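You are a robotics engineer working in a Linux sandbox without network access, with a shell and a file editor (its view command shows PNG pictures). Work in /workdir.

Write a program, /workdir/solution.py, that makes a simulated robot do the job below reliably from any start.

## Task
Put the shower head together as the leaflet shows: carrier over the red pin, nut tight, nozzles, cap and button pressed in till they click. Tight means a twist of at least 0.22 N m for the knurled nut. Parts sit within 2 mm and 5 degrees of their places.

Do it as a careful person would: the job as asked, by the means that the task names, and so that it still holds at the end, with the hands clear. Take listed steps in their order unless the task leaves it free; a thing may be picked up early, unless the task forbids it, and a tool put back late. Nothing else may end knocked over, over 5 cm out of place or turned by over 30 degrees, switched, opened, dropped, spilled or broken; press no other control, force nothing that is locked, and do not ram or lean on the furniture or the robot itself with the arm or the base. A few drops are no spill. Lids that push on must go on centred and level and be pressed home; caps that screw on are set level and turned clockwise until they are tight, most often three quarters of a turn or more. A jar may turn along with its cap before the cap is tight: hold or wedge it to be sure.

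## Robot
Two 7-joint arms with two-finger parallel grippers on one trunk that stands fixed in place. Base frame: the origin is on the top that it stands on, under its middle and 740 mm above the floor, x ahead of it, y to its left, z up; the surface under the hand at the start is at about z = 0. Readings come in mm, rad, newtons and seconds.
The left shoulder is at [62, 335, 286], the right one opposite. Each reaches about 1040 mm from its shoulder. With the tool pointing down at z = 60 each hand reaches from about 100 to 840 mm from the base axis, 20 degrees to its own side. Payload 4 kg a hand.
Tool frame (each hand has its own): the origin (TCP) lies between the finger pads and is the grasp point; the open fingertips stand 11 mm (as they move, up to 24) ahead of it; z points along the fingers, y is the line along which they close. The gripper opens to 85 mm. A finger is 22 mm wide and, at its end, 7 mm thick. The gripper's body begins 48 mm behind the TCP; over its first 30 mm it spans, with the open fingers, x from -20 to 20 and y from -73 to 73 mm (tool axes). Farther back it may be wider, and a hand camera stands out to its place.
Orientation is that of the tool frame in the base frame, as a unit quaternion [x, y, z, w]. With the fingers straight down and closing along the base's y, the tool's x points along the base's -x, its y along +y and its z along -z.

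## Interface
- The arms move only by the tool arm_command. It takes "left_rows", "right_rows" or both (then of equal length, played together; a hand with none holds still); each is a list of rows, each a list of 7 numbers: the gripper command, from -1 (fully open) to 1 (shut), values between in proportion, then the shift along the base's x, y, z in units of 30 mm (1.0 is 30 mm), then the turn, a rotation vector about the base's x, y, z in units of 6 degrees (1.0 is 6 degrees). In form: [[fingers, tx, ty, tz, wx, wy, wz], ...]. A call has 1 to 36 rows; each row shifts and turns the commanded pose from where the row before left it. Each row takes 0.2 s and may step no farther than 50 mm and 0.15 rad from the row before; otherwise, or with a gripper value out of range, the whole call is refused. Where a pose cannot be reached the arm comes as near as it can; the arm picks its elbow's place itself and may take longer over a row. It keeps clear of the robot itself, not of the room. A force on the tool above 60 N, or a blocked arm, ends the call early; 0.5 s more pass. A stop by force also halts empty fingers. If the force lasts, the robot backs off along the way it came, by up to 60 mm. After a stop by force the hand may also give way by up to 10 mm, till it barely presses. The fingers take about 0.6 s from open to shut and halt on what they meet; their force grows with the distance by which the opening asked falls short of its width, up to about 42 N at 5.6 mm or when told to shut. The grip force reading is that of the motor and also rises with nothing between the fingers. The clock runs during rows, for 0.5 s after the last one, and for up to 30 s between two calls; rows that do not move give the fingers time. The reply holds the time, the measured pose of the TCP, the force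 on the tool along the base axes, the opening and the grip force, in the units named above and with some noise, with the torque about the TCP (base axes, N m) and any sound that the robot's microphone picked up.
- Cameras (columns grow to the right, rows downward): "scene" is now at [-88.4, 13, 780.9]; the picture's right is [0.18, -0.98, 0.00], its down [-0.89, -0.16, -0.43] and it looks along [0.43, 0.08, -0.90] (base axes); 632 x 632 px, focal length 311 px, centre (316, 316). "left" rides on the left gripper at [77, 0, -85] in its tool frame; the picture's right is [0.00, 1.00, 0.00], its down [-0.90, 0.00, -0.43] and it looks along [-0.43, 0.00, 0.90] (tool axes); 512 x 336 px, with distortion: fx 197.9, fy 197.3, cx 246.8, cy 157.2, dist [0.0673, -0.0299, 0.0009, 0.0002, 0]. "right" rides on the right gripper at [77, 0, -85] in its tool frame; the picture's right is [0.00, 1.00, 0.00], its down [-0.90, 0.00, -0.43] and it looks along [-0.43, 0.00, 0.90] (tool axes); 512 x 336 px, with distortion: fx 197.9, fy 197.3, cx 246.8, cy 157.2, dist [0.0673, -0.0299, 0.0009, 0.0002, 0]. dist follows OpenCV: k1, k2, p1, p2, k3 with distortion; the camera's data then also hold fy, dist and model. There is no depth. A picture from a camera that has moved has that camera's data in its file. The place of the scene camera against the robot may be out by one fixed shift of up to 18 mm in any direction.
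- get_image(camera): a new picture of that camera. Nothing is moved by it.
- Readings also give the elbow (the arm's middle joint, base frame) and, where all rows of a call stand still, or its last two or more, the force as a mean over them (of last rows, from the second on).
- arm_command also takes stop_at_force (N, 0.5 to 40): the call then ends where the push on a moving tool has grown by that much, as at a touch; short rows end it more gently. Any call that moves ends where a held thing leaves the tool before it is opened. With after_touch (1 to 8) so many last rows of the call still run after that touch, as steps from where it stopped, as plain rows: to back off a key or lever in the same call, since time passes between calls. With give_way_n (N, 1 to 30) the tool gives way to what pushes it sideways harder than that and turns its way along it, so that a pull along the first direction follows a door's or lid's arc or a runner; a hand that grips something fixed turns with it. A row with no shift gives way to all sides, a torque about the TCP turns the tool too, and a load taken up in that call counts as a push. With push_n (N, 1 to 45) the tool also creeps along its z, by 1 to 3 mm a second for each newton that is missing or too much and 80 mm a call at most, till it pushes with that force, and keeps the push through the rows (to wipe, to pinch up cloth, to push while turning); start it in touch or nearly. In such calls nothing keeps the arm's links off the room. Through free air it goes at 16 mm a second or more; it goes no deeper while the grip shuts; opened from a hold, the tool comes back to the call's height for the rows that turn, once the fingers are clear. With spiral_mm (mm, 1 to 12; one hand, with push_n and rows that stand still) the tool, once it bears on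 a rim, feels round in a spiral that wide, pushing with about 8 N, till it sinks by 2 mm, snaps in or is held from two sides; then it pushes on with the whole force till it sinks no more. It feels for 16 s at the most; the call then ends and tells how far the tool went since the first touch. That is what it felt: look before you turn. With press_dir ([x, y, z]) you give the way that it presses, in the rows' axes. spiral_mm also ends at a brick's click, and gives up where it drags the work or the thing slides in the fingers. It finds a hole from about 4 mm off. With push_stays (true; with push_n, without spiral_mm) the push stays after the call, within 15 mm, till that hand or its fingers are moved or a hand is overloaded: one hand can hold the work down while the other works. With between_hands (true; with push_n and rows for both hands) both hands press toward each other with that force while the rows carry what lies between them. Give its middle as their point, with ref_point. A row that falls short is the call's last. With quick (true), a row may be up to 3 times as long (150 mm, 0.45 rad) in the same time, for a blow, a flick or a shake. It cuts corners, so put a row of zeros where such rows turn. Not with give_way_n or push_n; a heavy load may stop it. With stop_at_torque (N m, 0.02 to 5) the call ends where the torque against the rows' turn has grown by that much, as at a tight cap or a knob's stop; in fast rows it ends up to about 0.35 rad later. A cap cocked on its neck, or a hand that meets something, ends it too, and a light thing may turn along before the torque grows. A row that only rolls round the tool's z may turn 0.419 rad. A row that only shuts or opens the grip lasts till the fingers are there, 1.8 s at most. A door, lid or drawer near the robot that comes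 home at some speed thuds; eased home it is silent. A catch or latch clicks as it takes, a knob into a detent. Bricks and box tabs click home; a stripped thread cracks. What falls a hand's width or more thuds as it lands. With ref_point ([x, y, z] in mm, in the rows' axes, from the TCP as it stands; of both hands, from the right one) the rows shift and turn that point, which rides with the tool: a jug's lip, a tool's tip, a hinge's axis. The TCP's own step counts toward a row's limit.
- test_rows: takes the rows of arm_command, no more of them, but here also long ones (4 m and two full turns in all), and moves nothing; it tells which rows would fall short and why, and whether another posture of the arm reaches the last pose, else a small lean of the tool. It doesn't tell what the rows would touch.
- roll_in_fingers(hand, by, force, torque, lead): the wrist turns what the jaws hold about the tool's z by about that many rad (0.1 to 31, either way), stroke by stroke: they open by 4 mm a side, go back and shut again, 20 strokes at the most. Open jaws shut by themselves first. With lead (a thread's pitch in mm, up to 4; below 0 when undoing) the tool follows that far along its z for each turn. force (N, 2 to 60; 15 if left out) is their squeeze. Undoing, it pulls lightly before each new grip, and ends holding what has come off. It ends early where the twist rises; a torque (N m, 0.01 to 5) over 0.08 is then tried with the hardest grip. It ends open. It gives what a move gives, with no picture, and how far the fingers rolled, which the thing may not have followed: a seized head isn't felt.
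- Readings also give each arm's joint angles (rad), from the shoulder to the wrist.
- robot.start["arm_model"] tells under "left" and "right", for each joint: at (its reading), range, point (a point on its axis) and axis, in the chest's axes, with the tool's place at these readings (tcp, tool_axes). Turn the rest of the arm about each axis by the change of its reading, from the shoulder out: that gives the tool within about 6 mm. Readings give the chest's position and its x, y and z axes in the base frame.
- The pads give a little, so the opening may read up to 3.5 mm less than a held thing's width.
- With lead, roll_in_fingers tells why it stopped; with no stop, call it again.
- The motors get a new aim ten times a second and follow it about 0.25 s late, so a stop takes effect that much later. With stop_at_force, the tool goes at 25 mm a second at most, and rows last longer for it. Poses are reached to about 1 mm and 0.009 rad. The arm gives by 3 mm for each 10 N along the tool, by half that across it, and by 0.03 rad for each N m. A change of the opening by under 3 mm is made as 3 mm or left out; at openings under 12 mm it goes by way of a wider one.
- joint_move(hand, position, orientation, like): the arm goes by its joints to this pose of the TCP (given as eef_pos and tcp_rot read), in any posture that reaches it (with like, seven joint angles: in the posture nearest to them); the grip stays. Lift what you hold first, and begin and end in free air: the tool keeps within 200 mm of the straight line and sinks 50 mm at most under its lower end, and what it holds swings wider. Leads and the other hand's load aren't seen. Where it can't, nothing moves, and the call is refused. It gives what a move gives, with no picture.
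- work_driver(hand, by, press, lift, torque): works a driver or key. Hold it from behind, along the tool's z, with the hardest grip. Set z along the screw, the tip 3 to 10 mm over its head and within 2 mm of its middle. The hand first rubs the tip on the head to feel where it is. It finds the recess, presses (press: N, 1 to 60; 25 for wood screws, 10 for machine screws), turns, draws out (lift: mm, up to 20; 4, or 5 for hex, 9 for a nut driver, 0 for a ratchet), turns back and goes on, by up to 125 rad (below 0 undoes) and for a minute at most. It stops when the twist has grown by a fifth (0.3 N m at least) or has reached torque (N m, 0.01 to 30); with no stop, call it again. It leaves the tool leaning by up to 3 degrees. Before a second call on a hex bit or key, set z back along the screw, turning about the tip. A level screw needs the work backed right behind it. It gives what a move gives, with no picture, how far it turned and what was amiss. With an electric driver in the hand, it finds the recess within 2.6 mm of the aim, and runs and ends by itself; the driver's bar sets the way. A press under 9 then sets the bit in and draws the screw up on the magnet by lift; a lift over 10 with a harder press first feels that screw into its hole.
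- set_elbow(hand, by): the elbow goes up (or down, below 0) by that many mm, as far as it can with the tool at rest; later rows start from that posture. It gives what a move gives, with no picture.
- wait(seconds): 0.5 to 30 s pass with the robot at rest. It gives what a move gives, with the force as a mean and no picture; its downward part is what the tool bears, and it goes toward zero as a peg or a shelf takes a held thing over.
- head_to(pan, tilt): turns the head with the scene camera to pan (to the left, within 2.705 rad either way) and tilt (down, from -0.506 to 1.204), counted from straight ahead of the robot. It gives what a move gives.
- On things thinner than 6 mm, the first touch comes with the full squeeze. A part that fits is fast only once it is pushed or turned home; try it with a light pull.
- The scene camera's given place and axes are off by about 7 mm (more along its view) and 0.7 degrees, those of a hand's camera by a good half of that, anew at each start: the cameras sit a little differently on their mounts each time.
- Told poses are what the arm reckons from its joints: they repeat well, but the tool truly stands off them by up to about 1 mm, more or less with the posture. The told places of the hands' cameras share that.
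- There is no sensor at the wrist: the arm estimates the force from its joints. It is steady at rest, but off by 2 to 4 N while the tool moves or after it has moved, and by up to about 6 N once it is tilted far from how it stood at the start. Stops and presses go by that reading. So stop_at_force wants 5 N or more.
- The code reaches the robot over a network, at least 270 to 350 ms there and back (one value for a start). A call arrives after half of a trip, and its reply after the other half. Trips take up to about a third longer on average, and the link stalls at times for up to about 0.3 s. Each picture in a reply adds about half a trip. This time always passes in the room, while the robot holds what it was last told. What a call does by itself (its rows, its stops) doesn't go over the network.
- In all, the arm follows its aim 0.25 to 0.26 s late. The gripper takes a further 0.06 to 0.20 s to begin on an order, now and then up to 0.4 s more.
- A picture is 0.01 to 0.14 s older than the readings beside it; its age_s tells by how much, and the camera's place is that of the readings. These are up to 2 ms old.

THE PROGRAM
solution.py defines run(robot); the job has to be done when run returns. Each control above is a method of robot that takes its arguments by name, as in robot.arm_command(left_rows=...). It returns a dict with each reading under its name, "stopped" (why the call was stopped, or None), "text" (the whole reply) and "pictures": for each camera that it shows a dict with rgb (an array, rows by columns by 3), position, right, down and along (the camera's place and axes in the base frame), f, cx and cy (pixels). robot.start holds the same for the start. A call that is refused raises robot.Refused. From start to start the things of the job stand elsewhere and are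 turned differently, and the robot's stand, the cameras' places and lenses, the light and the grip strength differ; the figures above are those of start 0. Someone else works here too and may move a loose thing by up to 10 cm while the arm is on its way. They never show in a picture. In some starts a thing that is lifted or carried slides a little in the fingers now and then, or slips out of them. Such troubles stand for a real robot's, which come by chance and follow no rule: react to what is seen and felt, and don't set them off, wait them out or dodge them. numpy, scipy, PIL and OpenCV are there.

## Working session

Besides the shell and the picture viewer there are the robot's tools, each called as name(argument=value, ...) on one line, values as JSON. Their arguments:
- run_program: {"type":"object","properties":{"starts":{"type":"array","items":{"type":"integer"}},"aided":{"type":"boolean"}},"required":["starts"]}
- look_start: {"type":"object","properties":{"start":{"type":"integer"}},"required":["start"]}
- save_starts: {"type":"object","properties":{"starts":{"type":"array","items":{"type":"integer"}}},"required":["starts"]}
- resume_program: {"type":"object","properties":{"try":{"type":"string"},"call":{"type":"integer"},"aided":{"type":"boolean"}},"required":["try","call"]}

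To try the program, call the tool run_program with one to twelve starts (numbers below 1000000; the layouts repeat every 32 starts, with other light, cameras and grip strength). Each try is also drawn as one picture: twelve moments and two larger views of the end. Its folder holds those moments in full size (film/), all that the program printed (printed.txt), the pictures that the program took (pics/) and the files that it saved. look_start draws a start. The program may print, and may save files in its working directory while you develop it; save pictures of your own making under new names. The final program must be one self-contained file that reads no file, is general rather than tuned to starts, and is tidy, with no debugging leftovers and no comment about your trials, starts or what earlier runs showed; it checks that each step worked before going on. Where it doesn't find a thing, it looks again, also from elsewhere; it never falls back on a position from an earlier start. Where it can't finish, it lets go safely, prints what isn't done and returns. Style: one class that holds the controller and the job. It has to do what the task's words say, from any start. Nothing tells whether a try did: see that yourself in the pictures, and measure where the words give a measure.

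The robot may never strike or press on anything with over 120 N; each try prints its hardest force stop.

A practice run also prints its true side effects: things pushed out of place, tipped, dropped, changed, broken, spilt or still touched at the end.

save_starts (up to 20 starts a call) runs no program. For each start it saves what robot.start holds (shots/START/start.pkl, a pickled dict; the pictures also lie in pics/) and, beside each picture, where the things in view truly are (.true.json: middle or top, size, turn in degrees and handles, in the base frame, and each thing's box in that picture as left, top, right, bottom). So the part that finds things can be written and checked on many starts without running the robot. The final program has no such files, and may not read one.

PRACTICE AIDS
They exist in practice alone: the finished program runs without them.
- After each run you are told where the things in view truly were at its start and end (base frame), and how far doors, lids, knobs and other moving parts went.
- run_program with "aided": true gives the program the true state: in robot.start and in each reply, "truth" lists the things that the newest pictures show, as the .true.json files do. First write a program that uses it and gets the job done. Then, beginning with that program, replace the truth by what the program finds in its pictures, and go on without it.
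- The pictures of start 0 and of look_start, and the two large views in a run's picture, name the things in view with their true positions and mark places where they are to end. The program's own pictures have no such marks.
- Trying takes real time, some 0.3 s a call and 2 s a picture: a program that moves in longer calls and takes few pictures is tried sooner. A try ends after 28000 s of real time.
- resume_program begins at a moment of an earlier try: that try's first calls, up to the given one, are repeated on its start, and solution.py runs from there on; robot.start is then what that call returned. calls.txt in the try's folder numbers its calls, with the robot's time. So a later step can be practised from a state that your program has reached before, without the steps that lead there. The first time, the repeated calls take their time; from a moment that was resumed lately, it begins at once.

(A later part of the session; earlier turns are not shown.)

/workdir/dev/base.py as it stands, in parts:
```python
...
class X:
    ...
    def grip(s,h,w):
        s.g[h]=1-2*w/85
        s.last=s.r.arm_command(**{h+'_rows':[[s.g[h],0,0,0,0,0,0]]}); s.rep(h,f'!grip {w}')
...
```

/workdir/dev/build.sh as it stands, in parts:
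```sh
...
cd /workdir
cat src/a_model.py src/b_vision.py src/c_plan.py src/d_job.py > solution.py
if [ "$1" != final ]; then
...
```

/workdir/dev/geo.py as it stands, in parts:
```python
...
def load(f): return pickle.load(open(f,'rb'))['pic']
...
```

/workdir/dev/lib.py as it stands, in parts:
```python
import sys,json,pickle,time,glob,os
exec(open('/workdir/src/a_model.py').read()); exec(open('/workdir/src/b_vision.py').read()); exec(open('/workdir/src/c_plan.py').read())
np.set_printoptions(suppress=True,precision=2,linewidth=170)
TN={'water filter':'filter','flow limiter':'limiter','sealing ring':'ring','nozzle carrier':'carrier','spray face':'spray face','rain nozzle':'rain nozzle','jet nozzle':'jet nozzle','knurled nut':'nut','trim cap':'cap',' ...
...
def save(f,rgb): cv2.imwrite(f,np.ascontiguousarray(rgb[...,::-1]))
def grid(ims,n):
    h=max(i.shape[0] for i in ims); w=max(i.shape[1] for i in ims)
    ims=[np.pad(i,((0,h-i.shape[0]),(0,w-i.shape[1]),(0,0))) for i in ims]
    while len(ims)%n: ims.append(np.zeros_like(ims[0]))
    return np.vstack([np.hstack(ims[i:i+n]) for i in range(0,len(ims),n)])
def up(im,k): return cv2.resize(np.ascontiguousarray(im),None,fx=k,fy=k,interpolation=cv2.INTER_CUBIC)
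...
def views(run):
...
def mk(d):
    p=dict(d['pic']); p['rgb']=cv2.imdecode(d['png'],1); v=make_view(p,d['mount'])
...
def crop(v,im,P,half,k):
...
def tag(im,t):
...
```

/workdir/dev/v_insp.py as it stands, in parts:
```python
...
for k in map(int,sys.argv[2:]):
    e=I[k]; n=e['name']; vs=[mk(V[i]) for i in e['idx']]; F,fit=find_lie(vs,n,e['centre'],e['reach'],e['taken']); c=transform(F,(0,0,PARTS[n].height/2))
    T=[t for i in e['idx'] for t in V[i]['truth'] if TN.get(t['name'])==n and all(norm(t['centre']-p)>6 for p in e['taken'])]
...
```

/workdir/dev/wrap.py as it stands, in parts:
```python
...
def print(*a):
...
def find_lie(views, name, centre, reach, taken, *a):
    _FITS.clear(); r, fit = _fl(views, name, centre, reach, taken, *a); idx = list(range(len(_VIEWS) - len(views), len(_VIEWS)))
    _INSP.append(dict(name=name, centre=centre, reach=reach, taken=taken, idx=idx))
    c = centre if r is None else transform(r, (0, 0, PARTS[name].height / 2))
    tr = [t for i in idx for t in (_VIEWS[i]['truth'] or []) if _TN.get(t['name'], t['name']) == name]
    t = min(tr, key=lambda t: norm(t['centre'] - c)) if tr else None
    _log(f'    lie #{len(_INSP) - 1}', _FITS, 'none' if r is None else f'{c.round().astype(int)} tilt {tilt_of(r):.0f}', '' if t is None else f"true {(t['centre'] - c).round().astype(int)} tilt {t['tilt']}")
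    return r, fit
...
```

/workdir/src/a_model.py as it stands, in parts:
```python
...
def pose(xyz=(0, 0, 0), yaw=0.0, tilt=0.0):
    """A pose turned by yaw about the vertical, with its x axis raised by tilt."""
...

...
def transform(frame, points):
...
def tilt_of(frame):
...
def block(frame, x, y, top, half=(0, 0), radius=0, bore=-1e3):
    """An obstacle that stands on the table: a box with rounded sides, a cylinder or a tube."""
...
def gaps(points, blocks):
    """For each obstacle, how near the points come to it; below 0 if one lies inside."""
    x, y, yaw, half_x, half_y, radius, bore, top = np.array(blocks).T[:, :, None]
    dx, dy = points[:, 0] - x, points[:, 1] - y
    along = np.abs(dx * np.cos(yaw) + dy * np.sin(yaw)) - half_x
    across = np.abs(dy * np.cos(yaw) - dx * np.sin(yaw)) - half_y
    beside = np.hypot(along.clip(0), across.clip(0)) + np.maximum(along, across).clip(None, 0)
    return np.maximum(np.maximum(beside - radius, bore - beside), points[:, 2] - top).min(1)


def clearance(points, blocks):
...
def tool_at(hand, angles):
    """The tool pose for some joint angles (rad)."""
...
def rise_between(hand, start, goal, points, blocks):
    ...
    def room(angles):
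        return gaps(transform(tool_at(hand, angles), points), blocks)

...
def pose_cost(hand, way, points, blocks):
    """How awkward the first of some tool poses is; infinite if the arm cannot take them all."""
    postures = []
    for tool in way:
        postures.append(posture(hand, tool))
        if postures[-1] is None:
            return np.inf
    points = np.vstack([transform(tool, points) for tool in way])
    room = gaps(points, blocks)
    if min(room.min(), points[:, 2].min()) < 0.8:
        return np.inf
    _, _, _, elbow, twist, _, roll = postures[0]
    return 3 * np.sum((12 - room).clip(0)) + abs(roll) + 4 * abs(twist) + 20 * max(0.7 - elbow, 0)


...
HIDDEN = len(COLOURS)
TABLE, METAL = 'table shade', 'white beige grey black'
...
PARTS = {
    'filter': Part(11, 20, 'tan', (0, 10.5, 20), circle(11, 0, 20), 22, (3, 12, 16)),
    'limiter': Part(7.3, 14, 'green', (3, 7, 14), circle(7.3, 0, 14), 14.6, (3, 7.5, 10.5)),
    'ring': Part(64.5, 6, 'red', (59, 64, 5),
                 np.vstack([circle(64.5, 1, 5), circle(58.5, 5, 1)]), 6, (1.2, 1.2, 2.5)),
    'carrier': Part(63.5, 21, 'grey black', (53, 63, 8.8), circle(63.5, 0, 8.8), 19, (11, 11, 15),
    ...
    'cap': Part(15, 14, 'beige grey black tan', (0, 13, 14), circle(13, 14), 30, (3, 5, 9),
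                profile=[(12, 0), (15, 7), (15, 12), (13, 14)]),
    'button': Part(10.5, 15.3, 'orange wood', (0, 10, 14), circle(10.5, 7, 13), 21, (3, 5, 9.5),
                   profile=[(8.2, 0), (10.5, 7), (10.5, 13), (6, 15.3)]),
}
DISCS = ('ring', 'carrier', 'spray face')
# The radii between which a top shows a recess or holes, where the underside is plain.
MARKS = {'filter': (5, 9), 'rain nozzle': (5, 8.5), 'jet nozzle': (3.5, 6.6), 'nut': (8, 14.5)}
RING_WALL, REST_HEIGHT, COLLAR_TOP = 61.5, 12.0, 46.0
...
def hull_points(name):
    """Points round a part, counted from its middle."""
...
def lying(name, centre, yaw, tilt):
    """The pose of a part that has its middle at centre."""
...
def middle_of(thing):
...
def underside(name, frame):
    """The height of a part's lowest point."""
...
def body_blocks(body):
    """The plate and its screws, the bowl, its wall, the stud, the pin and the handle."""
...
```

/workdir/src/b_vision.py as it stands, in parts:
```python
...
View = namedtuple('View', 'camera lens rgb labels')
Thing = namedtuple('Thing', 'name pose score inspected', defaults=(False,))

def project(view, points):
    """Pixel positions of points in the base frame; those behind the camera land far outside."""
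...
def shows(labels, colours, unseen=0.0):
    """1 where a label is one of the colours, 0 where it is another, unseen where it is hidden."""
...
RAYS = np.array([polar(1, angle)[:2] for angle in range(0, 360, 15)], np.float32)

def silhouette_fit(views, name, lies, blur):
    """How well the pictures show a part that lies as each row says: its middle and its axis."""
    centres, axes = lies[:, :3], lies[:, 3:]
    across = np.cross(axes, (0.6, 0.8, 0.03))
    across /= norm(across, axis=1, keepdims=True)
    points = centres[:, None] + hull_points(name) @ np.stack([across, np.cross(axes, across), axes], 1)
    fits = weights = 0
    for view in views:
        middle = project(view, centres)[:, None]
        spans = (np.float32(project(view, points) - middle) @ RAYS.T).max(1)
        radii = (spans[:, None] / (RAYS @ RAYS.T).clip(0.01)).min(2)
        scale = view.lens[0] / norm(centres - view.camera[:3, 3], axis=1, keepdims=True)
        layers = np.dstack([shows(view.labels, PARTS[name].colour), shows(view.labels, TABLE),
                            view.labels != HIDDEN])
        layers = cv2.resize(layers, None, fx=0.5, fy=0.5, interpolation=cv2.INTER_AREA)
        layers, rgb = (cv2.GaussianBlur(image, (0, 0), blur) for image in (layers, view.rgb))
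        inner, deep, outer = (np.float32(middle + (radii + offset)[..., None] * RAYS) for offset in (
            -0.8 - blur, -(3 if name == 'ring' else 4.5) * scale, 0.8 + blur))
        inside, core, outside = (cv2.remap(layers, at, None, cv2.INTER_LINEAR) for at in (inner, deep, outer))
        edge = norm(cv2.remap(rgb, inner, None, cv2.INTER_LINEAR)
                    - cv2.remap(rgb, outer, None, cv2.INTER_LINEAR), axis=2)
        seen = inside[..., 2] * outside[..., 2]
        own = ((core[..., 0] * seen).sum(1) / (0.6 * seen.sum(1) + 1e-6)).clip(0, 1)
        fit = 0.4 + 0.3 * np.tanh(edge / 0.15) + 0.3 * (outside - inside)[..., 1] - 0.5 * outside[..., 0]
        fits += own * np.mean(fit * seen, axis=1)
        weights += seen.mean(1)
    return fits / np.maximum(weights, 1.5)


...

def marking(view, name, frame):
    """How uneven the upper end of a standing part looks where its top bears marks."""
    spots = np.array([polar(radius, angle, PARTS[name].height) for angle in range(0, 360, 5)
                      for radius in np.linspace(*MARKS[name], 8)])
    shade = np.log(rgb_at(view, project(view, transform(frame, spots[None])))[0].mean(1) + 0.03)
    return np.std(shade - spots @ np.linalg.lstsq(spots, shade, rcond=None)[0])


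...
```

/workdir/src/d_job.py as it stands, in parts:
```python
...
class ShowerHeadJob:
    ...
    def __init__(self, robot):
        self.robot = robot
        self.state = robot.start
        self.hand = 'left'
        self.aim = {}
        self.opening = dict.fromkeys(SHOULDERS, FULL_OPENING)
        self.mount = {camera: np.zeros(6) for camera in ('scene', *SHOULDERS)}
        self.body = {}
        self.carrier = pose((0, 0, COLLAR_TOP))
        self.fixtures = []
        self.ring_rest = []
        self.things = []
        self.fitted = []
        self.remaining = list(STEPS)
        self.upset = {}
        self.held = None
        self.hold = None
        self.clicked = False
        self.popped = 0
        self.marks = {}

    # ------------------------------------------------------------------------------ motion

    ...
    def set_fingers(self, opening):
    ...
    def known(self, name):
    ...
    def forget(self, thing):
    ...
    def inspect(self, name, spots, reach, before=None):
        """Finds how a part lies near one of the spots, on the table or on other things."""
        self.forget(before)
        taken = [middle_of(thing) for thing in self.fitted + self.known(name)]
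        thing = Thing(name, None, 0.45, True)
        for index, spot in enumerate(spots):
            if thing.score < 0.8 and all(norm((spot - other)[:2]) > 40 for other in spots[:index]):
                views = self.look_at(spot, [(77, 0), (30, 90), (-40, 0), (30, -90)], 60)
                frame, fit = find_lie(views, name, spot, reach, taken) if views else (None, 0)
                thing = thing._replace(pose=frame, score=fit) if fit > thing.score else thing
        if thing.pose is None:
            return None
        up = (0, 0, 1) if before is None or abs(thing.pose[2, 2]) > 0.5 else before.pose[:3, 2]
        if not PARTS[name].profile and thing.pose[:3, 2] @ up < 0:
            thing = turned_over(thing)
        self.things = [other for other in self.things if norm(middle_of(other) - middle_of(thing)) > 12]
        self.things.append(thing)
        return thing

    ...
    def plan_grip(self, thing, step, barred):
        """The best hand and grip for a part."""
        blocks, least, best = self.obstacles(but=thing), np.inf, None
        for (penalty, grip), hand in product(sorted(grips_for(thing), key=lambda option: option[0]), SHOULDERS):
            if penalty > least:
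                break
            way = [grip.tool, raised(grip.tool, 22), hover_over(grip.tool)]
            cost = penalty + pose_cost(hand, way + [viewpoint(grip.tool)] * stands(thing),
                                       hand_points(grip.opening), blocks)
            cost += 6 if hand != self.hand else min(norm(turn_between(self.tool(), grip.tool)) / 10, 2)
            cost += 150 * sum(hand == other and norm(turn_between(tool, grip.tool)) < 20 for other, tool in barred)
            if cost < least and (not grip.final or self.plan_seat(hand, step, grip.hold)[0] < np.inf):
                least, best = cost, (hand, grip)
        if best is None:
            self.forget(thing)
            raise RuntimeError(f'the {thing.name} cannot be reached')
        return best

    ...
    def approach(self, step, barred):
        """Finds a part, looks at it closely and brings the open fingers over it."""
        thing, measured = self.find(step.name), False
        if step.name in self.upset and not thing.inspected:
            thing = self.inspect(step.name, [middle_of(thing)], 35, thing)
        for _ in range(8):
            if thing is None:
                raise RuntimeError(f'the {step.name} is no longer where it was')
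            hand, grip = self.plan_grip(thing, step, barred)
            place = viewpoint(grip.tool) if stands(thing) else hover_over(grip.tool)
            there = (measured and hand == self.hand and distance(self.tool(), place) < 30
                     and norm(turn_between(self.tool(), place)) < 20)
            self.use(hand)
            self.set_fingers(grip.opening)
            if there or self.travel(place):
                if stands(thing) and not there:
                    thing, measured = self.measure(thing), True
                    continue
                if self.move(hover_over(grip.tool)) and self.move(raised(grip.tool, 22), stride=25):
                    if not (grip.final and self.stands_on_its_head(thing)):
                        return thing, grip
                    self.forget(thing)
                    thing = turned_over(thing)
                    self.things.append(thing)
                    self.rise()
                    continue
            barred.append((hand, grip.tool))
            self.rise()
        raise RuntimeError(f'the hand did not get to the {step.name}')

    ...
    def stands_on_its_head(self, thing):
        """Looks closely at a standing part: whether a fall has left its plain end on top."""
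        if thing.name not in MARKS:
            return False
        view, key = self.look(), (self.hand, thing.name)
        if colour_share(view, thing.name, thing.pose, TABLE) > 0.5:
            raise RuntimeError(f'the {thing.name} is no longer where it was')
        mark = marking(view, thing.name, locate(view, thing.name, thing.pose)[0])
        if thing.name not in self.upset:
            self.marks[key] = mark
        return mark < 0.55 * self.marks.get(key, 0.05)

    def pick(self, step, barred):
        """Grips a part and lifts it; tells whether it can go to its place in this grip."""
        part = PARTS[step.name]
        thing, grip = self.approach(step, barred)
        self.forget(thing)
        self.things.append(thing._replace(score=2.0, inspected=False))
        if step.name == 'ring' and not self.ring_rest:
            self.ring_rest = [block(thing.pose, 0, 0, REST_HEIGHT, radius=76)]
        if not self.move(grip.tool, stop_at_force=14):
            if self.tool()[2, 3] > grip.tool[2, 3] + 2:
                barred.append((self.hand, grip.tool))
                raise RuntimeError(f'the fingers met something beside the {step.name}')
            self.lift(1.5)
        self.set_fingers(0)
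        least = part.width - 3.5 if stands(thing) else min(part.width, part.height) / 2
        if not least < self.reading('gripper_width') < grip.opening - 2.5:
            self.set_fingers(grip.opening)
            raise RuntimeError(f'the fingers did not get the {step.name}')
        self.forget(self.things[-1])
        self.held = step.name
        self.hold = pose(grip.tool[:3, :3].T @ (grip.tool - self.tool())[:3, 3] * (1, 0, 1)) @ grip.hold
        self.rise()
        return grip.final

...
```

run_program(starts=[7,0,11], aided=true)

```text
start 7: the program ran to its end; ended at 759 s after 348 calls; force stops 0; side effects: none; picture: runs/023_start7/film.png
truly, at the start (base frame, mm): water filter middle [529.0, -88.0, 10.0], turned 100.0 degrees; flow limiter middle [446.0, 74.0, 7.0], turned 151.0 degrees; sealing ring middle [462.0, 171.0, 15.0], turned -90.0 degrees; nozzle carrier middle [140.0, 143.0, 11.0], turned 35.0 degrees; spray face middle [380.0, 346.0, 14.0], turned 23.0 degrees; rain nozzle middle [327.0, -312.0, 9.0], turned 177.0 degrees; jet nozzle middle [212.0, 26.0, 9.0], turned -123.0 degrees; rain nozzle middle [328.0, -153.0, 9.0], turned 166.0 degrees; jet nozzle middle [435.0, -62.0, 9.0], turned 5.0 degrees; rain nozzle middle [268.0, -146.0, 9.0], turned 94.0 degrees; jet nozzle middle [238.0, -395.0, 9.0], turned -167.0 degrees; knurled nut middle [89.0, -221.0, 6.0], turned -82.0 degrees; trim cap middle [472.0, -138.0, 7.0], turned 15.0 degrees; mode button middle [387.0, -391.0, 8.0], turned 43.0 degrees; ring rest middle [462.0, 171.0, 6.0], turned -90.0 degrees; leaflet middle [693.0, -58.0, 133.0], turned -90.0 degrees
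truly, at the end (base frame, mm): water filter middle [422.0, -201.0, 10.0], turned -133.0 degrees; sealing ring middle [462.0, 171.0, 15.0], turned -90.0 degrees; nozzle carrier middle [140.0, 143.0, 11.0], turned 35.0 degrees; spray face middle [380.0, 346.0, 14.0], turned 23.0 degrees; rain nozzle middle [256.0, 262.0, 9.0], turned 137.0 degrees; rain nozzle middle [328.0, -153.0, 9.0], turned 166.0 degrees; rain nozzle middle [268.0, -146.0, 9.0], turned 94.0 degrees; jet nozzle middle [238.0, -395.0, 9.0], turned -167.0 degrees; knurled nut middle [195.0, 334.0, 18.0], turned 13.0 degrees; trim cap middle [524.0, -178.0, 7.0], turned 30.0 degrees; mode button middle [582.0, -403.0, 10.0], turned 114.0 degrees
[207s c79] filter the filter is no longer where it was
[753s c347] ['stopped', 'text', 't', 'left_eef_pos', 'left_tcp_rot', 'left_contact_force', 'left_wrist_torque', 'left_gripper_width', 'left_gripper_force', 'left_joint angles', 'left_elbow', 'right_eef_pos', 'right_tcp_rot', 'right_contact_force', 'right_wrist_torque', 'right_gripper_width', 'right_gripper_force', 'right_joint angles', 'right_elbow', 'chest position', 'chest axes', 'head pan, tilt', 'truth', 'pictures']
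sim 758s calls 348 pics 56 cpu 43s

start 0: the program ran to its end; ended at 738 s after 342 calls; force stops 0; side effects: none; picture: runs/023_start0/film.png
truly, at the start (base frame, mm): water filter middle [384.0, -270.0, 10.0], turned -49.0 degrees; flow limiter middle [270.0, -103.0, 7.0], turned 26.0 degrees; sealing ring middle [440.0, 237.0, 15.0], turned -98.0 degrees; nozzle carrier middle [249.0, 245.0, 11.0], turned -66.0 degrees; spray face middle [470.0, 471.0, 14.0], turned 128.0 degrees; rain nozzle middle [243.0, -210.0, 9.0], turned -140.0 degrees; jet nozzle middle [319.0, -226.0, 9.0], turned -35.0 degrees; rain nozzle middle [173.0, -164.0, 9.0], turned -17.0 degrees; jet nozzle middle [440.0, -53.0, 9.0], turned 141.0 degrees; rain nozzle middle [144.0, -272.0, 9.0], turned -161.0 degrees; jet nozzle middle [263.0, -314.0, 9.0], turned -26.0 degrees; knurled nut middle [323.0, -137.0, 6.0], turned -74.0 degrees; trim cap middle [499.0, -74.0, 7.0], turned 164.0 degrees; mode button middle [149.0, 92.0, 8.0], turned 76.0 degrees; leaflet middle [674.0, -58.0, 133.0], turned -82.0 degrees; ring rest middle [440.0, 237.0, 6.0], turned -98.0 degrees
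truly, at the end (base frame, mm): water filter middle [506.0, -212.0, 10.0], turned -167.0 degrees; flow limiter middle [270.0, -103.0, 7.0], turned 26.0 degrees; sealing ring middle [440.0, 237.0, 15.0], turned -98.0 degrees; nozzle carrier middle [249.0, 245.0, 11.0], turned -66.0 degrees; spray face middle [470.0, 471.0, 14.0], turned 128.0 degrees; rain nozzle middle [243.0, -210.0, 9.0], turned -140.0 degrees; jet nozzle middle [319.0, -226.0, 9.0], turned -35.0 degrees; rain nozzle middle [467.0, -188.0, 9.0], turned 77.0 degrees; jet nozzle middle [498.0, -368.0, 9.0], turned -83.0 degrees; rain nozzle middle [144.0, -272.0, 9.0], turned -161.0 degrees; jet nozzle middle [263.0, -314.0, 9.0], turned -26.0 degrees; knurled nut middle [405.0, -72.0, 6.0], turned 53.0 degrees; trim cap middle [74.0, 173.0, 7.0], turned -115.0 degrees; mode button middle [133.0, 168.0, 10.0], turned -2.0 degrees
[204s c79] filter the filter is no longer where it was
[731s c341] ['stopped', 'text', 't', 'left_eef_pos', 'left_tcp_rot', 'left_contact_force', 'left_wrist_torque', 'left_gripper_width', 'left_gripper_force', 'left_joint angles', 'left_elbow', 'right_eef_pos', 'right_tcp_rot', 'right_contact_force', 'right_wrist_torque', 'right_gripper_width', 'right_gripper_force', 'right_joint angles', 'right_elbow', 'chest position', 'chest axes', 'head pan, tilt', 'truth', 'pictures']
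sim 738s calls 342 pics 55 cpu 42s

start 11: the program ran to its end; ended at 742 s after 350 calls; force stops 0; side effects: none; picture: runs/023_start11/film.png
truly, at the start (base frame, mm): water filter middle [274.0, -74.0, 10.0], turned -102.0 degrees; flow limiter middle [139.0, -171.0, 7.0], turned 48.0 degrees; sealing ring middle [450.0, 266.0, 15.0], turned -102.0 degrees; nozzle carrier middle [159.0, 142.0, 11.0], turned -156.0 degrees; spray face middle [469.0, 469.0, 14.0], turned 38.0 degrees; rain nozzle middle [308.0, -327.0, 9.0], turned -89.0 degrees; jet nozzle middle [300.0, -22.0, 9.0], turned -28.0 degrees; rain nozzle middle [376.0, -251.0, 9.0], turned -40.0 degrees; jet nozzle middle [229.0, -23.0, 9.0], turned -140.0 degrees; rain nozzle middle [528.0, 3.0, 9.0], turned -73.0 degrees; jet nozzle middle [460.0, 58.0, 9.0], turned -138.0 degrees; knurled nut middle [407.0, -41.0, 6.0], turned 94.0 degrees; trim cap middle [248.0, -150.0, 7.0], turned 103.0 degrees; mode button middle [414.0, 53.0, 8.0], turned -101.0 degrees; leaflet middle [663.0, 48.0, 133.0], turned -91.0 degrees; ring rest middle [450.0, 266.0, 6.0], turned -102.0 degrees
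truly, at the end (base frame, mm): water filter middle [227.0, -291.0, 10.0], turned 119.0 degrees; flow limiter middle [139.0, -171.0, 7.0], turned 48.0 degrees; sealing ring middle [450.0, 266.0, 15.0], turned -102.0 degrees; nozzle carrier middle [159.0, 142.0, 11.0], turned -156.0 degrees; spray face middle [469.0, 469.0, 14.0], turned 38.0 degrees; rain nozzle middle [285.0, -227.0, 9.0], turned 166.0 degrees; jet nozzle middle [300.0, -22.0, 9.0], turned -28.0 degrees; rain nozzle middle [376.0, -251.0, 9.0], turned -40.0 degrees; jet nozzle middle [379.0, -173.0, 11.0], turned -159.0 degrees; rain nozzle middle [528.0, 3.0, 9.0], turned -73.0 degrees; jet nozzle middle [460.0, 58.0, 9.0], turned -138.0 degrees; knurled nut middle [495.0, -291.0, 6.0], turned -40.0 degrees; trim cap middle [465.0, -109.0, 7.0], turned -97.0 degrees; mode button middle [200.0, -114.0, 10.0], turned -23.0 degrees
[734s c349] ['stopped', 'text', 't', 'left_eef_pos', 'left_tcp_rot', 'left_contact_force', 'left_wrist_torque', 'left_gripper_width', 'left_gripper_force', 'left_joint angles', 'left_elbow', 'right_eef_pos', 'right_tcp_rot', 'right_contact_force', 'right_wrist_torque', 'right_gripper_width', 'right_gripper_force', 'right_joint angles', 'right_elbow', 'chest position', 'chest axes', 'head pan, tilt', 'truth', 'pictures']
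sim 742s calls 350 pics 58 cpu 47s
```

```bash
cd /workdir; for s in 7 0 11; do echo == $s; grep -E "^do_step|mark|lie #|odd|PRINT|REFUSED|heard" runs/023_start$s/log.txt | cut -c1-130 | awk '/odd/{n=split($0,a,"]/"); next} {printf "%s |", $0} END{print ""}' | sed 's/  */ /g; s/do_step/\n/g'; done | cut -c1-330; awk '/do_step filter/{f=1} /do_step rain/{f=0} f' runs/023_start0/log.txt | tail -32 | cut -c1-150
```

```text
== 7

 filter | mark filter 0.291 0 |PRINT filter the filter is no longer where it was |
 rain nozzle | mark rain nozzle 0.043 0 | mark rain nozzle 0.014 180 |
 jet nozzle | mark jet nozzle 0.029 0 | mark jet nozzle 0.014 180 |
 nut | c199 joint_move REFUSED it found no way there; nothing moved | c201 joint_move REFUSED it found no way there; nothing moved | c203 joint_move REFUSED it found no way there; nothing moved | c204 joint_move REFUSED it found no way there; nothing moved |
 cap | lie #0 [0.54, 0.55] [ 526 -179 15] tilt 90 true [-1 0 0] tilt 90 | lie #1 [0.73, 0.74] [ 524 -178 7] tilt 180 true [0 0 0] tilt 180 |
 button | lie #2 [0.75, 0.8] [ 560 -397 8] tilt 0 true [0 0 0] tilt 0 | lie #3 [0.78, 0.83] [ 582 -402 8] tilt 0 true [ 0 -1 2] tilt 66 |PRINT ['stopped', 'text', 't', 'left_eef_pos', 'left_tcp_rot', 'left_contact_force', 'left_wrist_torque', 'left_gripper_width', 'l |
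== 0

 filter | mark filter 0.343 0 |PRINT filter the filter is no longer where it was |
 rain nozzle | mark rain nozzle 0.172 0 | mark rain nozzle 0.010 180 |
 jet nozzle | mark jet nozzle 0.050 0 | mark jet nozzle 0.018 180 |
 nut | mark nut 0.484 0 | c206 joint_move REFUSED it found no way there; nothing moved | c208 joint_move REFUSED it found no way there; nothing moved | c210 joint_move REFUSED it found no way there; nothing moved | mark nut 0.020 180 |
 cap | lie #0 [0.51, 0.56] [ 71 169 7] tilt 0 true [2 1 0] tilt 0 | lie #1 [0.51, 0.56] [ 72 173 7] tilt 0 true [2 0 0] tilt 0 |
 button | lie #2 [0.81, 0.86] [133 169 8] tilt 0 true [1 1 3] tilt 90 | lie #3 [0.78, 0.85] [132 169 8] tilt 0 true [ 1 -1 2] tilt 66 |PRINT ['stopped', 'text', 't', 'left_eef_pos', 'left_tcp_rot', 'left_contact_force', 'left_wrist_torque', 'left_gripper_width', 'l |
== 11

 filter | mark filter 0.226 0 | mark filter 0.026 180 |
 rain nozzle | mark rain nozzle 0.072 0 | mark rain nozzle 0.014 180 |
 jet nozzle | mark jet nozzle 0.054 0 | mark jet nozzle 0.047 134 |
 nut | mark nut 0.548 0 | mark nut 0.030 180 |
 cap | lie #0 [0.55, 0.56] [ 195 -110 15] tilt 90 true [0 0 0] tilt 90 | lie #1 [0.65, 0.68] [ 465 -109 7] tilt 180 true [0 0 0] tilt 180 |
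 button | lie #2 [0.82, 0.89] [ 464 -205 8] tilt 0 true [1 1 2] tilt 66 | lie #3 [0.83, 0.86] [ 200 -115 8] tilt 0 true [0 1 2] tilt 66 |PRINT ['stopped', 'text', 't', 'left_eef_pos', 'left_tcp_rot', 'left_contact_force', 'left_wrist_torque', 'left_gripper_width', 'l |
  c58 158s l joint  [499.9 330.1 600.1   0.2  40.2] F [ 0  2 -2] w 34.8 q [ 0.1 -0.1  0.1  1.2  0.   1.3 -0. ]  
  c59 160s r arm_c  [ 499.9 -330.1  599.7    0.3   40.1] F [1 0 0] w 35.6   
  c60 163s r joint  [ 443.8 -272.   134.9  -80.6   29.8] F [0 0 1] w 35.6 q [-0.2  0.5  0.   1.9 -0.6  1.  -0.8]  
  c61 164s r arm_c  [ 444.  -271.9  134.7  -80.6   29.8] F [0 0 1] w 35.6    err [-0.1 -0.2 -0.3]
  c62 165s r arm_c  [ 436.4 -225.4   51.1  -80.6   29.9] F [0 0 2] w 35.6    err [-0.1  0.3 -0.1]
  c63 167s r arm_c {'stop_at_force': 14} [ 436.1 -225.6   28.5  -80.6   29.9] F [0 0 2] w 35.6    err [-0.4  0.1 -0.7]
  c64 169s r arm_c  [ 436.1 -225.5   28.7  -80.6   29.9] F [0 0 2] w 22.0   
  c65 170s r arm_c  [ 436.8 -226.1   53.9  -80.6   29.8] F [1 1 0] w 22.0    err [ 0.3 -0.4 -0.3]
  c66 171s r arm_c  [ 444.1 -272.1  135.3  -80.6   29.8] F [0 0 0] w 22.0    err [ 0.  -0.4  0.3]
put_down
  c67 look scene #16
    odd water filter[444.0, -265.0, 118.0]/90
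  c68 182s r joint  [ 474.4 -111.3  134.5  -83.3   59.8] F [1 0 0] w 22.0 q [ 0.9  1.1  0.   1.2  0.7  1.7 -2.5]  
  c69 184s r arm_c  [ 491.9 -261.9   47.   -83.6   59.8] F [1 0 0] w 22.0    err [-0.2 -0.2  0.3]
  c70 186s r arm_c  [ 491.7 -261.6   29.4  -83.4   59.9] F [0 0 1] w 22.0    err [-0.4  0.1 -0.3]
  c71 187s r arm_c {'stop_at_force': 10} [ 492.2 -261.7   21.7  -83.6   59.8] F [0 1 0] w 22.0    err [ 0.1 -0.   0.3]
  c72 188s r arm_c  [ 492.1 -261.5   21.8  -83.6   59.8] F [0 1 0] w 34.8   
  c73 189s r arm_c  [ 492.  -261.9   46.3  -83.4   59.7] F [ 0  1 -1] w 34.8    err [-0.1 -0.2 -0.1]
  c74 191s r arm_c  [ 474.  -111.3  134.4  -83.5   59.6] F [0 1 0] w 34.8    err [-0.5 -0.2  0.5]
  c75 200s r joint  [ 434.6 -286.2  135.3    6.7    0.2] F [0 0 0] w 34.8 q [ 0.1  0.4 -0.   2.   0.   0.8 -0. ]  
  c76 look right #17
    odd water filter[495.0, -281.0, 10.0]/180
    seen jet (260,-314) jet (438,-51) filt(493,-280) cap(498,-70) known 14
    fit [0.5  0.21 0.   0.   0.   0.  ] q1.00
  c77 202s r arm_c  [ 494.1 -279.3  134.2    0.2    0.2] F [-1  0  0] w 34.8    err [ 0.3  0.4 -0.8]
  c78 204s r arm_c  [ 493.6 -279.6   58.7    0.2    0.1] F [0 0 1] w 34.8    err [-0.2  0.1  0.3]
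  c79 look right #18
    odd water filter[506.0, -212.0, 10.0]/180
PRINT filter the filter is no longer where it was
recover
  c80 206s r arm_c  [ 493.9 -279.6   84.1    0.2    0.2] F [1 1 1] w 34.8    err [0.1 0.1 0.7]
  c81 207s r arm_c  [ 493.6 -279.6  135.2    0.2    0.3] F [ 1  0 -1] w 34.8    err [-0.2  0.1  0.2]
```

```bash
cd /workdir; awk '/do_step nut/{f=1} /do_step cap/{f=0} f' runs/023_start7/log.txt | grep -E "joint|arc|put|pick" | cut -c1-150 | head -24; cat > /tmp/a.py <<'E'
exec(open('/workdir/dev/lib.py').read())
ims=[]
for s,k in ((0,3),(11,2),(11,0),(11,1)):
    r=f'/workdir/runs/023_start{s}'; V=pickle.load(open(r+'/views.pkl','rb')); e=pickle.load(open(r+'/insp.pkl','rb'))[k]
    t=[t for i in e['idx'] for t in V[i]['truth'] if TN.get(t['name'])==e['name']][0]; print({k:v for k,v in t.items() if k!='box'})
    row=[tag(crop(mk(V[i]),up((mk(V[i]).rgb*255).round().astype(np.uint8),5),t['centre'],19,5),t['tilt']) for i in e['idx']]
    ims+=row+[np.zeros_like(row[0])]*(4-len(row))
save('v/a.png',grid(ims,4))
E
python3 /tmp/a.py
```

```text
  c181 413s r joint  [ 500.3 -330.2  599.     0.1   39.9] F [-1 -1  0] w 30.7 q [-0.1 -0.1 -0.   1.2 -0.   1.3  0. ]  
  c183 422s l joint  [  92.7 -209.6  134.9   59.9    7.9] F [ 0 -1  0] w 48.7 q [ 1.5  0.6  0.   1.6 -0.1  0.8 -2.4]  
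pick nut
  c189 437s l joint  [500.  330.  599.6   0.4  40.1] F [ 1 -1  0] w 48.7 q [ 0.1 -0.1  0.1  1.2  0.   1.3 -0. ]  
  c191 443s r joint  [ 102.1 -170.5  134.7   75.    29.7] F [ 0  1 -1] w 48.4 q [ 1.3  0.4 -0.1  2.2  0.   1.  -0. ]  
put_down
  c199 joint_move REFUSED it found no way there; nothing moved
  c200 458s r joint  [184.  -22.3 156.7  41.3  35.5] F [ 0 -2  0] w 35.6 q [ 1.6  0.5 -0.   1.9  0.5  1.2 -1.3]  
  c201 joint_move REFUSED it found no way there; nothing moved
  c202 462s r joint  [180.7  84.5 191.3  27.1  45. ] F [-1 -3  0] w 35.6 q [ 1.8  0.6 -0.   1.8  0.8  1.3 -1.9]  
  c203 joint_move REFUSED it found no way there; nothing moved
  c204 joint_move REFUSED it found no way there; nothing moved
    arc 0.25
  c205 468s r joint  [256.2 197.5 188.8  66.8  37.3] F [-1 -2  1] w 35.6 q [ 1.3  0.4  0.   2.   0.9  0.1 -1. ]  
  c206 472s r joint  [234.3 161.8 135.3 103.8  60.2] F [-1  0 -2] w 35.6 q [ 0.7  0.7 -0.   2.2  1.1 -0.9 -0.1]  
pick nut
  c214 486s r joint  [216.  237.2 134.8 103.7  45.9] F [ 0  0 -1] w 48.7 q [ 1.   0.6 -0.1  2.   1.4 -0.5 -0.7]  
put_down
  c222 499s r joint  [225.9 197.7 134.6 103.6  56.1] F [ 0 -1  0] w 34.7 q [ 0.9  0.7 -0.   2.2  1.1 -0.8 -0.3]  
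  c230 512s r joint  [216.8 237.2 135.1 103.7  46.1] F [-2 -1  0] w 48.0 q [ 1.   0.6 -0.1  2.   1.4 -0.5 -0.7]  
{'name': 'mode button', 'centre': [133.0, 168.0, 10.0], 'size': [21.0, 21.0, 15.0], 'yaw': -2.0, 'tilt': 66, 'foot_top_z': [-3.0, 24.0]}
{'name': 'mode button', 'centre': [465.0, -204.0, 10.0], 'size': [21.0, 21.0, 15.0], 'yaw': -152.0, 'tilt': 66, 'foot_top_z': [-6.0, 26.0]}
{'name': 'trim cap', 'centre': [195.0, -110.0, 15.0], 'size': [30.0, 30.0, 14.0], 'yaw': 106.0, 'tilt': 90, 'foot_top_z': [-5.0, 35.0]}
{'name': 'trim cap', 'centre': [465.0, -109.0, 7.0], 'size': [30.0, 30.0, 14.0], 'yaw': -97.0, 'tilt': 180, 'foot_top_z': [0.0, 14.0]}
```

View /workdir/v/a.png

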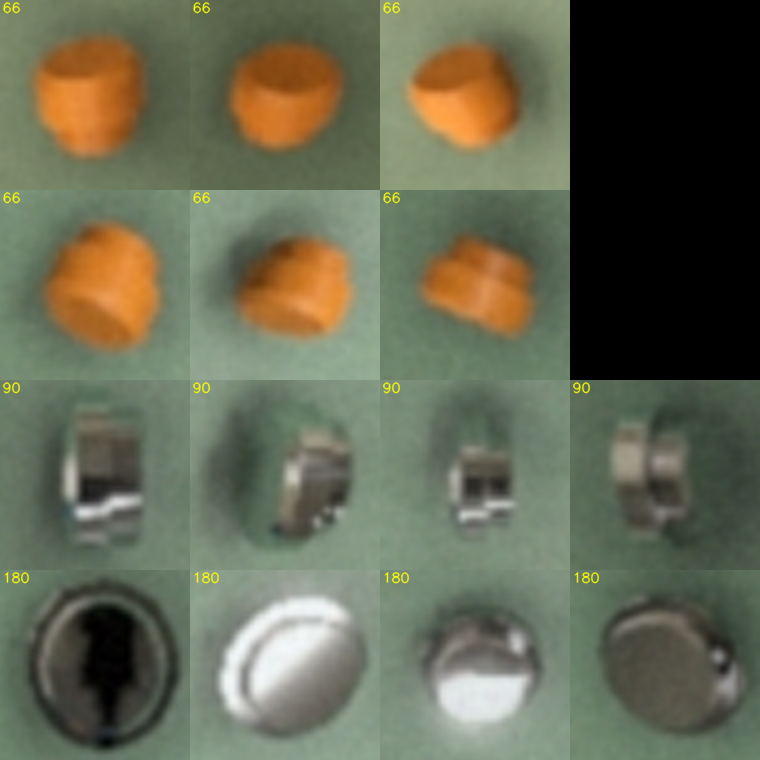

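```bash
cd /workdir; cat > dev/ed.py <<'E'
def sub(path, old, new, count=1):
    s=open(path).read()
    assert s.count(old)>=1, (path, old)
    open(path,'w').write(s.replace(old,new,count))
def between(path, first, after, new):
    s=open(path).read(); a=s.index(first); b=s.index(after,a) if after else len(s)
    open(path,'w').write(s[:a]+new+s[b:])
A,B,C,D=('/workdir/src/'+n for n in ('a_model.py','b_vision.py','c_plan.py','d_job.py')); W='/workdir/dev/wrap.py'
E
python3 - <<'E'
exec(open('/workdir/dev/ed.py').read())
sub(A,"profile=[(12, 0), (15, 7), (15, 12), (13, 14)]","profile=[(10.8, 0), (15, 5.8), (15, 12), (13, 14)]")
sub(A,"profile=[(8.2, 0), (10.5, 7), (10.5, 13), (6, 15.3)]","profile=[(7.4, 0), (10.5, 7), (10.5, 14), (9.5, 15.3)]")
sub(A,'''# The radii between which a top shows a recess or holes, where the underside is plain.
MARKS = {'filter': (5, 9), 'rain nozzle': (5, 8.5), 'jet nozzle': (3.5, 6.6), 'nut': (8, 14.5)}''','''# The radii between which a top shows a recess or holes, where the underside is plain,
# and how uneven they make it look in a blurred picture.
MARKS = {'filter': (5, 9, 0.15), 'rain nozzle': (5, 8.5, 0.035), 'jet nozzle': (3.5, 6.6, 0.032),
         'nut': (8, 14.5, 0.3)}
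# The tilts at which a part with a stem lies on its head's edge and its stem.
LEANS = {'cap': (54,), 'button': (66,)}''')
sub(B,"np.linspace(*MARKS[name], 8)","np.linspace(*MARKS[name][:2], 8)")
sub(D,"mark < 0.55 * self.marks.get(key, 0.05)","mark < 0.68 * self.marks.get(key, MARKS[thing.name][2])")
sub(A,'''    """For each obstacle, how near the points come to it; below 0 if one lies inside."""''','''    """For each obstacle and each point, the gap between them; below 0 if the point is inside."""''')
sub(A,"points[:, 2] - top).min(1)","points[:, 2] - top)")
sub(A,"    room = gaps(points, blocks)\n","    room = gaps(points, blocks).min(1)\n")
sub(A,"return gaps(transform(tool_at(hand, angles), points), blocks)","return gaps(transform(tool_at(hand, angles), points), blocks).min(1)")
between(B,'def silhouette_fit(','def marking(','''def silhouette(view, name, lies):
    """For each lie, the pixel of the part's middle and how far it reaches along each of RAYS."""
    centres, axes = lies[:, :3], lies[:, 3:]
    across = np.cross(axes, (0.6, 0.8, 0.03))
    across /= norm(across, axis=1, keepdims=True)
    turned = hull_points(name) @ np.stack([across, np.cross(axes, across), axes], 1)
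    middle = project(view, centres)[:, None]
    spans = (np.float32(project(view, centres[:, None] + turned) - middle) @ RAYS.T).max(1)
    return middle, (spans[:, None] / (RAYS @ RAYS.T).clip(0.01)).min(2)


def silhouette_fit(views, name, lies, blur):
    """How well the pictures show a part in each lie, which is a row of its middle and its axis."""
    fits = weights = 0
    for view in views:
        middle, radii = silhouette(view, name, lies)
        scale = view.lens[0] / norm(lies[:, :3] - view.camera[:3, 3], axis=1, keepdims=True)
        layers = np.dstack([shows(view.labels, PARTS[name].colour), shows(view.labels, TABLE),
                            view.labels != HIDDEN])
        layers = cv2.resize(layers, None, fx=0.5, fy=0.5, interpolation=cv2.INTER_AREA)
        layers, rgb = (cv2.GaussianBlur(image, (0, 0), blur) for image in (layers, view.rgb))
        deep, inner, line, outer = (
            np.float32(middle + (radii + offset)[..., None] * RAYS)
            for offset in (-(3 if name == 'ring' else 4.5) * scale, -0.8 - blur, 0, 0.8 + blur))
        core, inside, outside = (cv2.remap(layers, at, None, cv2.INTER_LINEAR)
                                 for at in (deep, inner, outer))
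        steps = np.diff([cv2.remap(rgb, at, None, cv2.INTER_LINEAR)
                         for at in (inner, line, outer)], axis=0)
        edge = np.tanh(norm(steps.sum(0), axis=2) / 0.15)
        aside = norm(steps[0] - steps[1], axis=2) / (norm(steps, axis=3).sum(0) + 1e-3)
        seen = inside[..., 2] * outside[..., 2]
        own = ((core[..., 0] * seen).sum(1) / (0.6 * seen.sum(1) + 1e-6)).clip(0, 1)
        fit = (0.4 + edge * (0.4 - SHARP * aside) + 0.3 * (outside - inside)[..., 1]
               - 0.5 * outside[..., 0])
        fits += own * np.mean(fit * seen, axis=1)
        weights += seen.mean(1)
    return fits / np.maximum(weights, 1.5)


SHARP = 0.3


def on_table(name, lies):
    """The nearest lies in which a part can rest on the table."""
    lies, tilts = lies.copy(), np.array([0, 90, 180, *LEANS.get(name, ())])
    tilt = tilts[np.abs(np.degrees(np.arccos(lies[:, 5:])) - tilts).argmin(1)]
    for each in tilts:
        lies[tilt == each, 2] = -underside(name, lying(name, (0, 0, 0), 0, each))
    lies[:, 3:5] *= (np.sin(np.radians(tilt)) / (norm(lies[:, 3:5], axis=1) + 1e-9))[:, None]
    lies[:, 5] = np.cos(np.radians(tilt))
    return lies


def doubt(name, lies, setting):
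    """What speaks against each lie: it has proved wrong, is sunk in an obstacle or in mid-air."""
    part, centres = PARTS[name], lies[:, :3]
    against = sum(0.1 * (norm(centres - middle_of(thing), axis=1) < 7)
                  * (np.abs(lies[:, 3:] @ thing.pose[:3, 2]) > 0.9) for thing in setting.misjudged)
    if name in DISCS:
        return against
    room = np.minimum(gaps(centres, setting.blocks).min(0), centres[:, 2])
    sunk = min(part.radius, part.height / 2) - 3 - room
    afloat = room - np.hypot(part.radius, part.height / 2) - 3
    astray = norm(centres - setting.seat, axis=1) > 10
    return against + 0.04 * np.maximum(sunk, afloat).clip(0) * astray


def best_lie(views, name, centre, reach, setting, resting):
    """The pose within reach of centre that fits best, resting on the table or not, and its fit."""
    random = np.random.default_rng(0)
    count = int(min(1500 + 3 * reach ** 2, 20000))
    lies = np.hstack([centre + random.uniform(-reach, reach, (count, 3)),
                      random.normal(size=(count, 3))])
    lies[:, 2] = random.uniform(4, min(centre[2] + reach, 95), count)
    if name in DISCS:
        lies[:, 5] = 4
    scale = np.repeat([1, 1 / PARTS[name].radius], 3)
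    for spread in (4, 4, 3, 3, 2, 2, 1.5, 1.5, 1, 0.7, 0.5, 0.3):
        lies[:, 3:] /= norm(lies[:, 3:], axis=1, keepdims=True)
        lies = on_table(name, lies) if resting else lies
        fits = silhouette_fit(views, name, lies, max(0.7 * spread, 0.6)) - doubt(name, lies, setting)
        best = lies[np.argsort(-fits)[:40]]
        fresh = np.repeat(best, 20, 0) + spread * scale * random.normal(size=(800, 6))
        fresh[::4, 3:] = random.normal(size=(200, 3))
        lies = np.vstack([best, fresh])
    x, y, z = best[0, 3:]
    yaw, tilt = np.degrees([np.arctan2(-y, -x), np.arccos(z)])
    return lying(name, best[0, :3], yaw, tilt), fits.max()


def find_lie(views, name, centre, reach, setting):
    """A part that may lie in any way within reach of centre: its likeliest pose, and its fit."""
    resting, resting_fit = best_lie(views, name, centre, reach, setting, True)
    free, free_fit = best_lie(views, name, centre, reach, setting, False)
    if resting_fit > free_fit - (0.12 if underside(name, free) < 4 else 0.02):
        return resting, resting_fit
    return free, free_fit


''')
sub(B,"Thing = namedtuple(","""# What is known round a part that has fallen: obstacles, its middle when fitted, wrong guesses.
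Setting = namedtuple('Setting', 'blocks seat misjudged')
Thing = namedtuple(""")
sub(D,'''        taken = [middle_of(thing) for thing in self.fitted + self.known(name)]
        thing = Thing(name, None, 0.45, True)
''','''        others = self.fitted + [other for other in self.things if other.name in (name, *DISCS)]
        seat = Thing(name, self.seat(self.hand, self.remaining[0]), 0)
        setting = Setting(sum(map(part_blocks, others), self.fixtures), middle_of(seat),
                          self.misjudged)
        thing = Thing(name, None, 0.42, reach < 50)
''')
sub(D,"find_lie(views, name, spot, reach, taken) if","find_lie(views, name, spot, reach, setting) if")
sub(D,"        self.marks = {}\n","        self.marks = {}\n        self.misjudged = []\n")
sub(D,'''                barred.append((self.hand, grip.tool))
                raise RuntimeError(f'the fingers met''','''                barred.append((self.hand, grip.tool))
                self.misjudged.append(thing)
                raise RuntimeError(f'the fingers met''')
sub(D,'''            self.set_fingers(grip.opening)
            raise RuntimeError(f'the fingers did not get''','''            self.set_fingers(grip.opening)
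            self.misjudged.append(thing)
            raise RuntimeError(f'the fingers did not get''')
sub(D,'''        self.forget(self.things[-1])
        self.held = step.name
''','''        self.forget(self.things[-1])
        self.held, self.misjudged = step.name, []
''')
sub(D,'''            self.forget(thing)
            raise RuntimeError(f'the {thing.name} cannot be reached')''','''            self.forget(thing)
            self.misjudged.append(thing)
            raise RuntimeError(f'the {thing.name} cannot be reached')''')
sub(W,"taken=taken, idx","setting=(taken.blocks, taken.seat, [tuple(t) for t in taken.misjudged]), idx")
E
cat >> dev/lib.py <<'E'
def setting_of(e,V):
    if 'setting' in e: b,s,m=e['setting']; return Setting(b,s,[Thing(*t) for t in m])
    body=V[e['idx'][0]]['body']; b=body_blocks(body)+[block(pose(),p[0],p[1],p[2]+8,radius=10) for p in e['taken']]
    if len(e['taken'])>=11: b.append(block(body,0,0,60,radius=68))
    return Setting(b,np.zeros(3),[])
def loose_truth(e,V):
    S=setting_of(e,V); n=e['name']
    return [t for i in e['idx'] for t in V[i]['truth'] if TN.get(t['name'])==n and np.abs(np.array(t['centre'])-e['centre'])[:2].max()<e['reach']+5 and ('nozzle' not in n or clearance(np.array([t['centre']]),S.blocks)>-4)]
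E
cat > dev/t_lie.py <<'E'
exec(open('/workdir/dev/lib.py').read())
from multiprocessing import Pool
exec(os.environ.get('SET',''))
def one(a):
    r,k=a; V=pickle.load(open(r+'/views.pkl','rb')); e=pickle.load(open(r+'/insp.pkl','rb'))[k]; n=e['name']
    vs=[mk(V[i]) for i in e['idx']]; S=setting_of(e,V)
    F,fit=find_lie(vs,n,e['centre'],e['reach'],S); c=transform(F,(0,0,PARTS[n].height/2))
    T=loose_truth(e,V)
    s=f"{r.split('/')[-1]} #{k} {n[:4]} R{e['reach']} {fit:.2f} tilt {tilt_of(F):.0f}"
    if not T: return fit<.42, s+' absent'+(f' FALSE {c.round()}' if fit>.42 else ''), None
    t=min(T,key=lambda t:norm(t['centre']-c)); d=abs(tilt_of(F)-t['tilt'])
    if not PARTS[n].profile: d=min(d,abs(180-tilt_of(F)-t['tilt']))
    return fit>.42 and norm(t['centre']-c)<(3.6 if e['reach']<50 else 12) and (e['reach']>50 or d<(22 if n not in DISCS else 6)), s+f" true {t['tilt']} z{t['centre'][2]:.0f} err {(t['centre']-c).round().astype(int)}", fit
only=os.environ.get('N','').split(',')
jobs=[(r,k) for d in sys.argv[1:] for r in sorted(glob.glob(f'/workdir/runs/{d}*')) if os.path.exists(r+'/insp.pkl') for k,e in enumerate(pickle.load(open(r+'/insp.pkl','rb'))) if only==[''] or e['name'][:3] in only]
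cv2.setNumThreads(1)
with Pool(os.cpu_count()) as p: R=p.map(one,jobs)
for ok,s,_ in R:
    if not ok or os.environ.get('ALL'): print('  ' if ok else 'XX',s)
print(sum(r[0] for r in R),'of',len(R),'fits',np.percentile([r[2] for r in R if r[0] and r[2]],[0,10,50]))
E
sed -i "s/find_lie(vs,n,e\['centre'\],e\['reach'\],e\['taken'\])/find_lie(vs,n,e['centre'],e['reach'],setting_of(e,V))/; s/^    T=\[t for i.*/    T=loose_truth(e,V)/" dev/v_insp.py
export OMP_NUM_THREADS=1; time python3 dev/t_lie.py 020 021 023; N=cap,but SET="SHARP=0.1" python3 dev/t_lie.py 020 021 023
```

```text
XX 021_start0 #6 limi R105 0.65 tilt 90 absent FALSE [338. -38.   7.]
XX 021_start0 #10 carr R35 0.78 tilt 180 true 0 z11 err [ 2 -1 13]
XX 021_start0 #34 cap R105 0.43 tilt 87 absent FALSE [385.  34.  65.]
XX 021_start0 #35 cap R105 0.41 tilt 90 true 54 z13 err [-101 -100   -2]
XX 021_start0 #37 cap R105 0.44 tilt 73 absent FALSE [388.  35.  66.]
XX 021_start0 #38 cap R105 0.41 tilt 90 true 54 z13 err [-101 -100   -2]
XX 021_start0 #40 cap R105 0.45 tilt 85 absent FALSE [387.  32.  65.]
XX 021_start0 #41 cap R105 0.40 tilt 90 true 54 z13 err [-101  -95   -2]
XX 021_start0 #43 cap R105 0.43 tilt 85 absent FALSE [387.  32.  65.]
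XX 021_start0 #44 cap R105 0.41 tilt 90 true 54 z13 err [-102  -89   -2]
XX 021_start0 #46 cap R105 0.43 tilt 100 absent FALSE [389.  33.  67.]
XX 021_start0 #47 cap R105 0.40 tilt 90 true 54 z13 err [-98 -91  -2]
XX 021_start0 #49 cap R105 0.43 tilt 77 absent FALSE [388.  35.  66.]
XX 021_start0 #50 cap R105 0.42 tilt 90 true 54 z13 err [-101  -89   -2]
XX 021_start0 #52 cap R105 0.44 tilt 85 absent FALSE [387.  32.  65.]
XX 021_start0 #53 cap R105 0.41 tilt 90 true 54 z13 err [-100 -102   -2]
XX 023_start7 #2 butt R35 0.82 tilt 66 true 0 z8 err [ 1 -1 -2]
68 of 85 fits [0.48 0.53 0.86]
XX 021_start0 #34 cap R105 0.48 tilt 100 absent FALSE [388.  30.  70.]
XX 021_start0 #35 cap R105 0.48 tilt 90 true 54 z13 err [-101 -100   -2]
XX 021_start0 #37 cap R105 0.47 tilt 103 absent FALSE [389.  34.  65.]
XX 021_start0 #38 cap R105 0.48 tilt 90 true 54 z13 err [-101 -100   -2]
XX 021_start0 #40 cap R105 0.47 tilt 108 absent FALSE [396.  33.  63.]
XX 021_start0 #41 cap R105 0.48 tilt 90 true 54 z13 err [-101  -95   -2]
XX 021_start0 #43 cap R105 0.47 tilt 92 absent FALSE [391.  36.  66.]
XX 021_start0 #44 cap R105 0.49 tilt 90 true 54 z13 err [-101  -88   -2]
XX 021_start0 #46 cap R105 0.47 tilt 103 absent FALSE [390.  34.  65.]
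XX 021_start0 #47 cap R105 0.46 tilt 90 true 54 z13 err [-101  -95   -2]
XX 021_start0 #49 cap R105 0.48 tilt 104 absent FALSE [395.  34.  64.]
XX 021_start0 #50 cap R105 0.49 tilt 90 true 54 z13 err [-101  -88   -2]
XX 021_start0 #52 cap R105 0.47 tilt 79 absent FALSE [389.  33.  70.]
XX 021_start0 #53 cap R105 0.48 tilt 90 true 54 z13 err [-101  -98   -2]
XX 023_start0 #0 cap R35 0.53 tilt 54 true 0 z7 err [ 3  1 -6]
XX 023_start7 #2 butt R35 0.85 tilt 66 true 0 z8 err [ 1 -1 -2]
21 of 37 fits [0.52 0.58 0.61]
real	2m15.674s
user	4m8.858s
sys	0m14.152s
```

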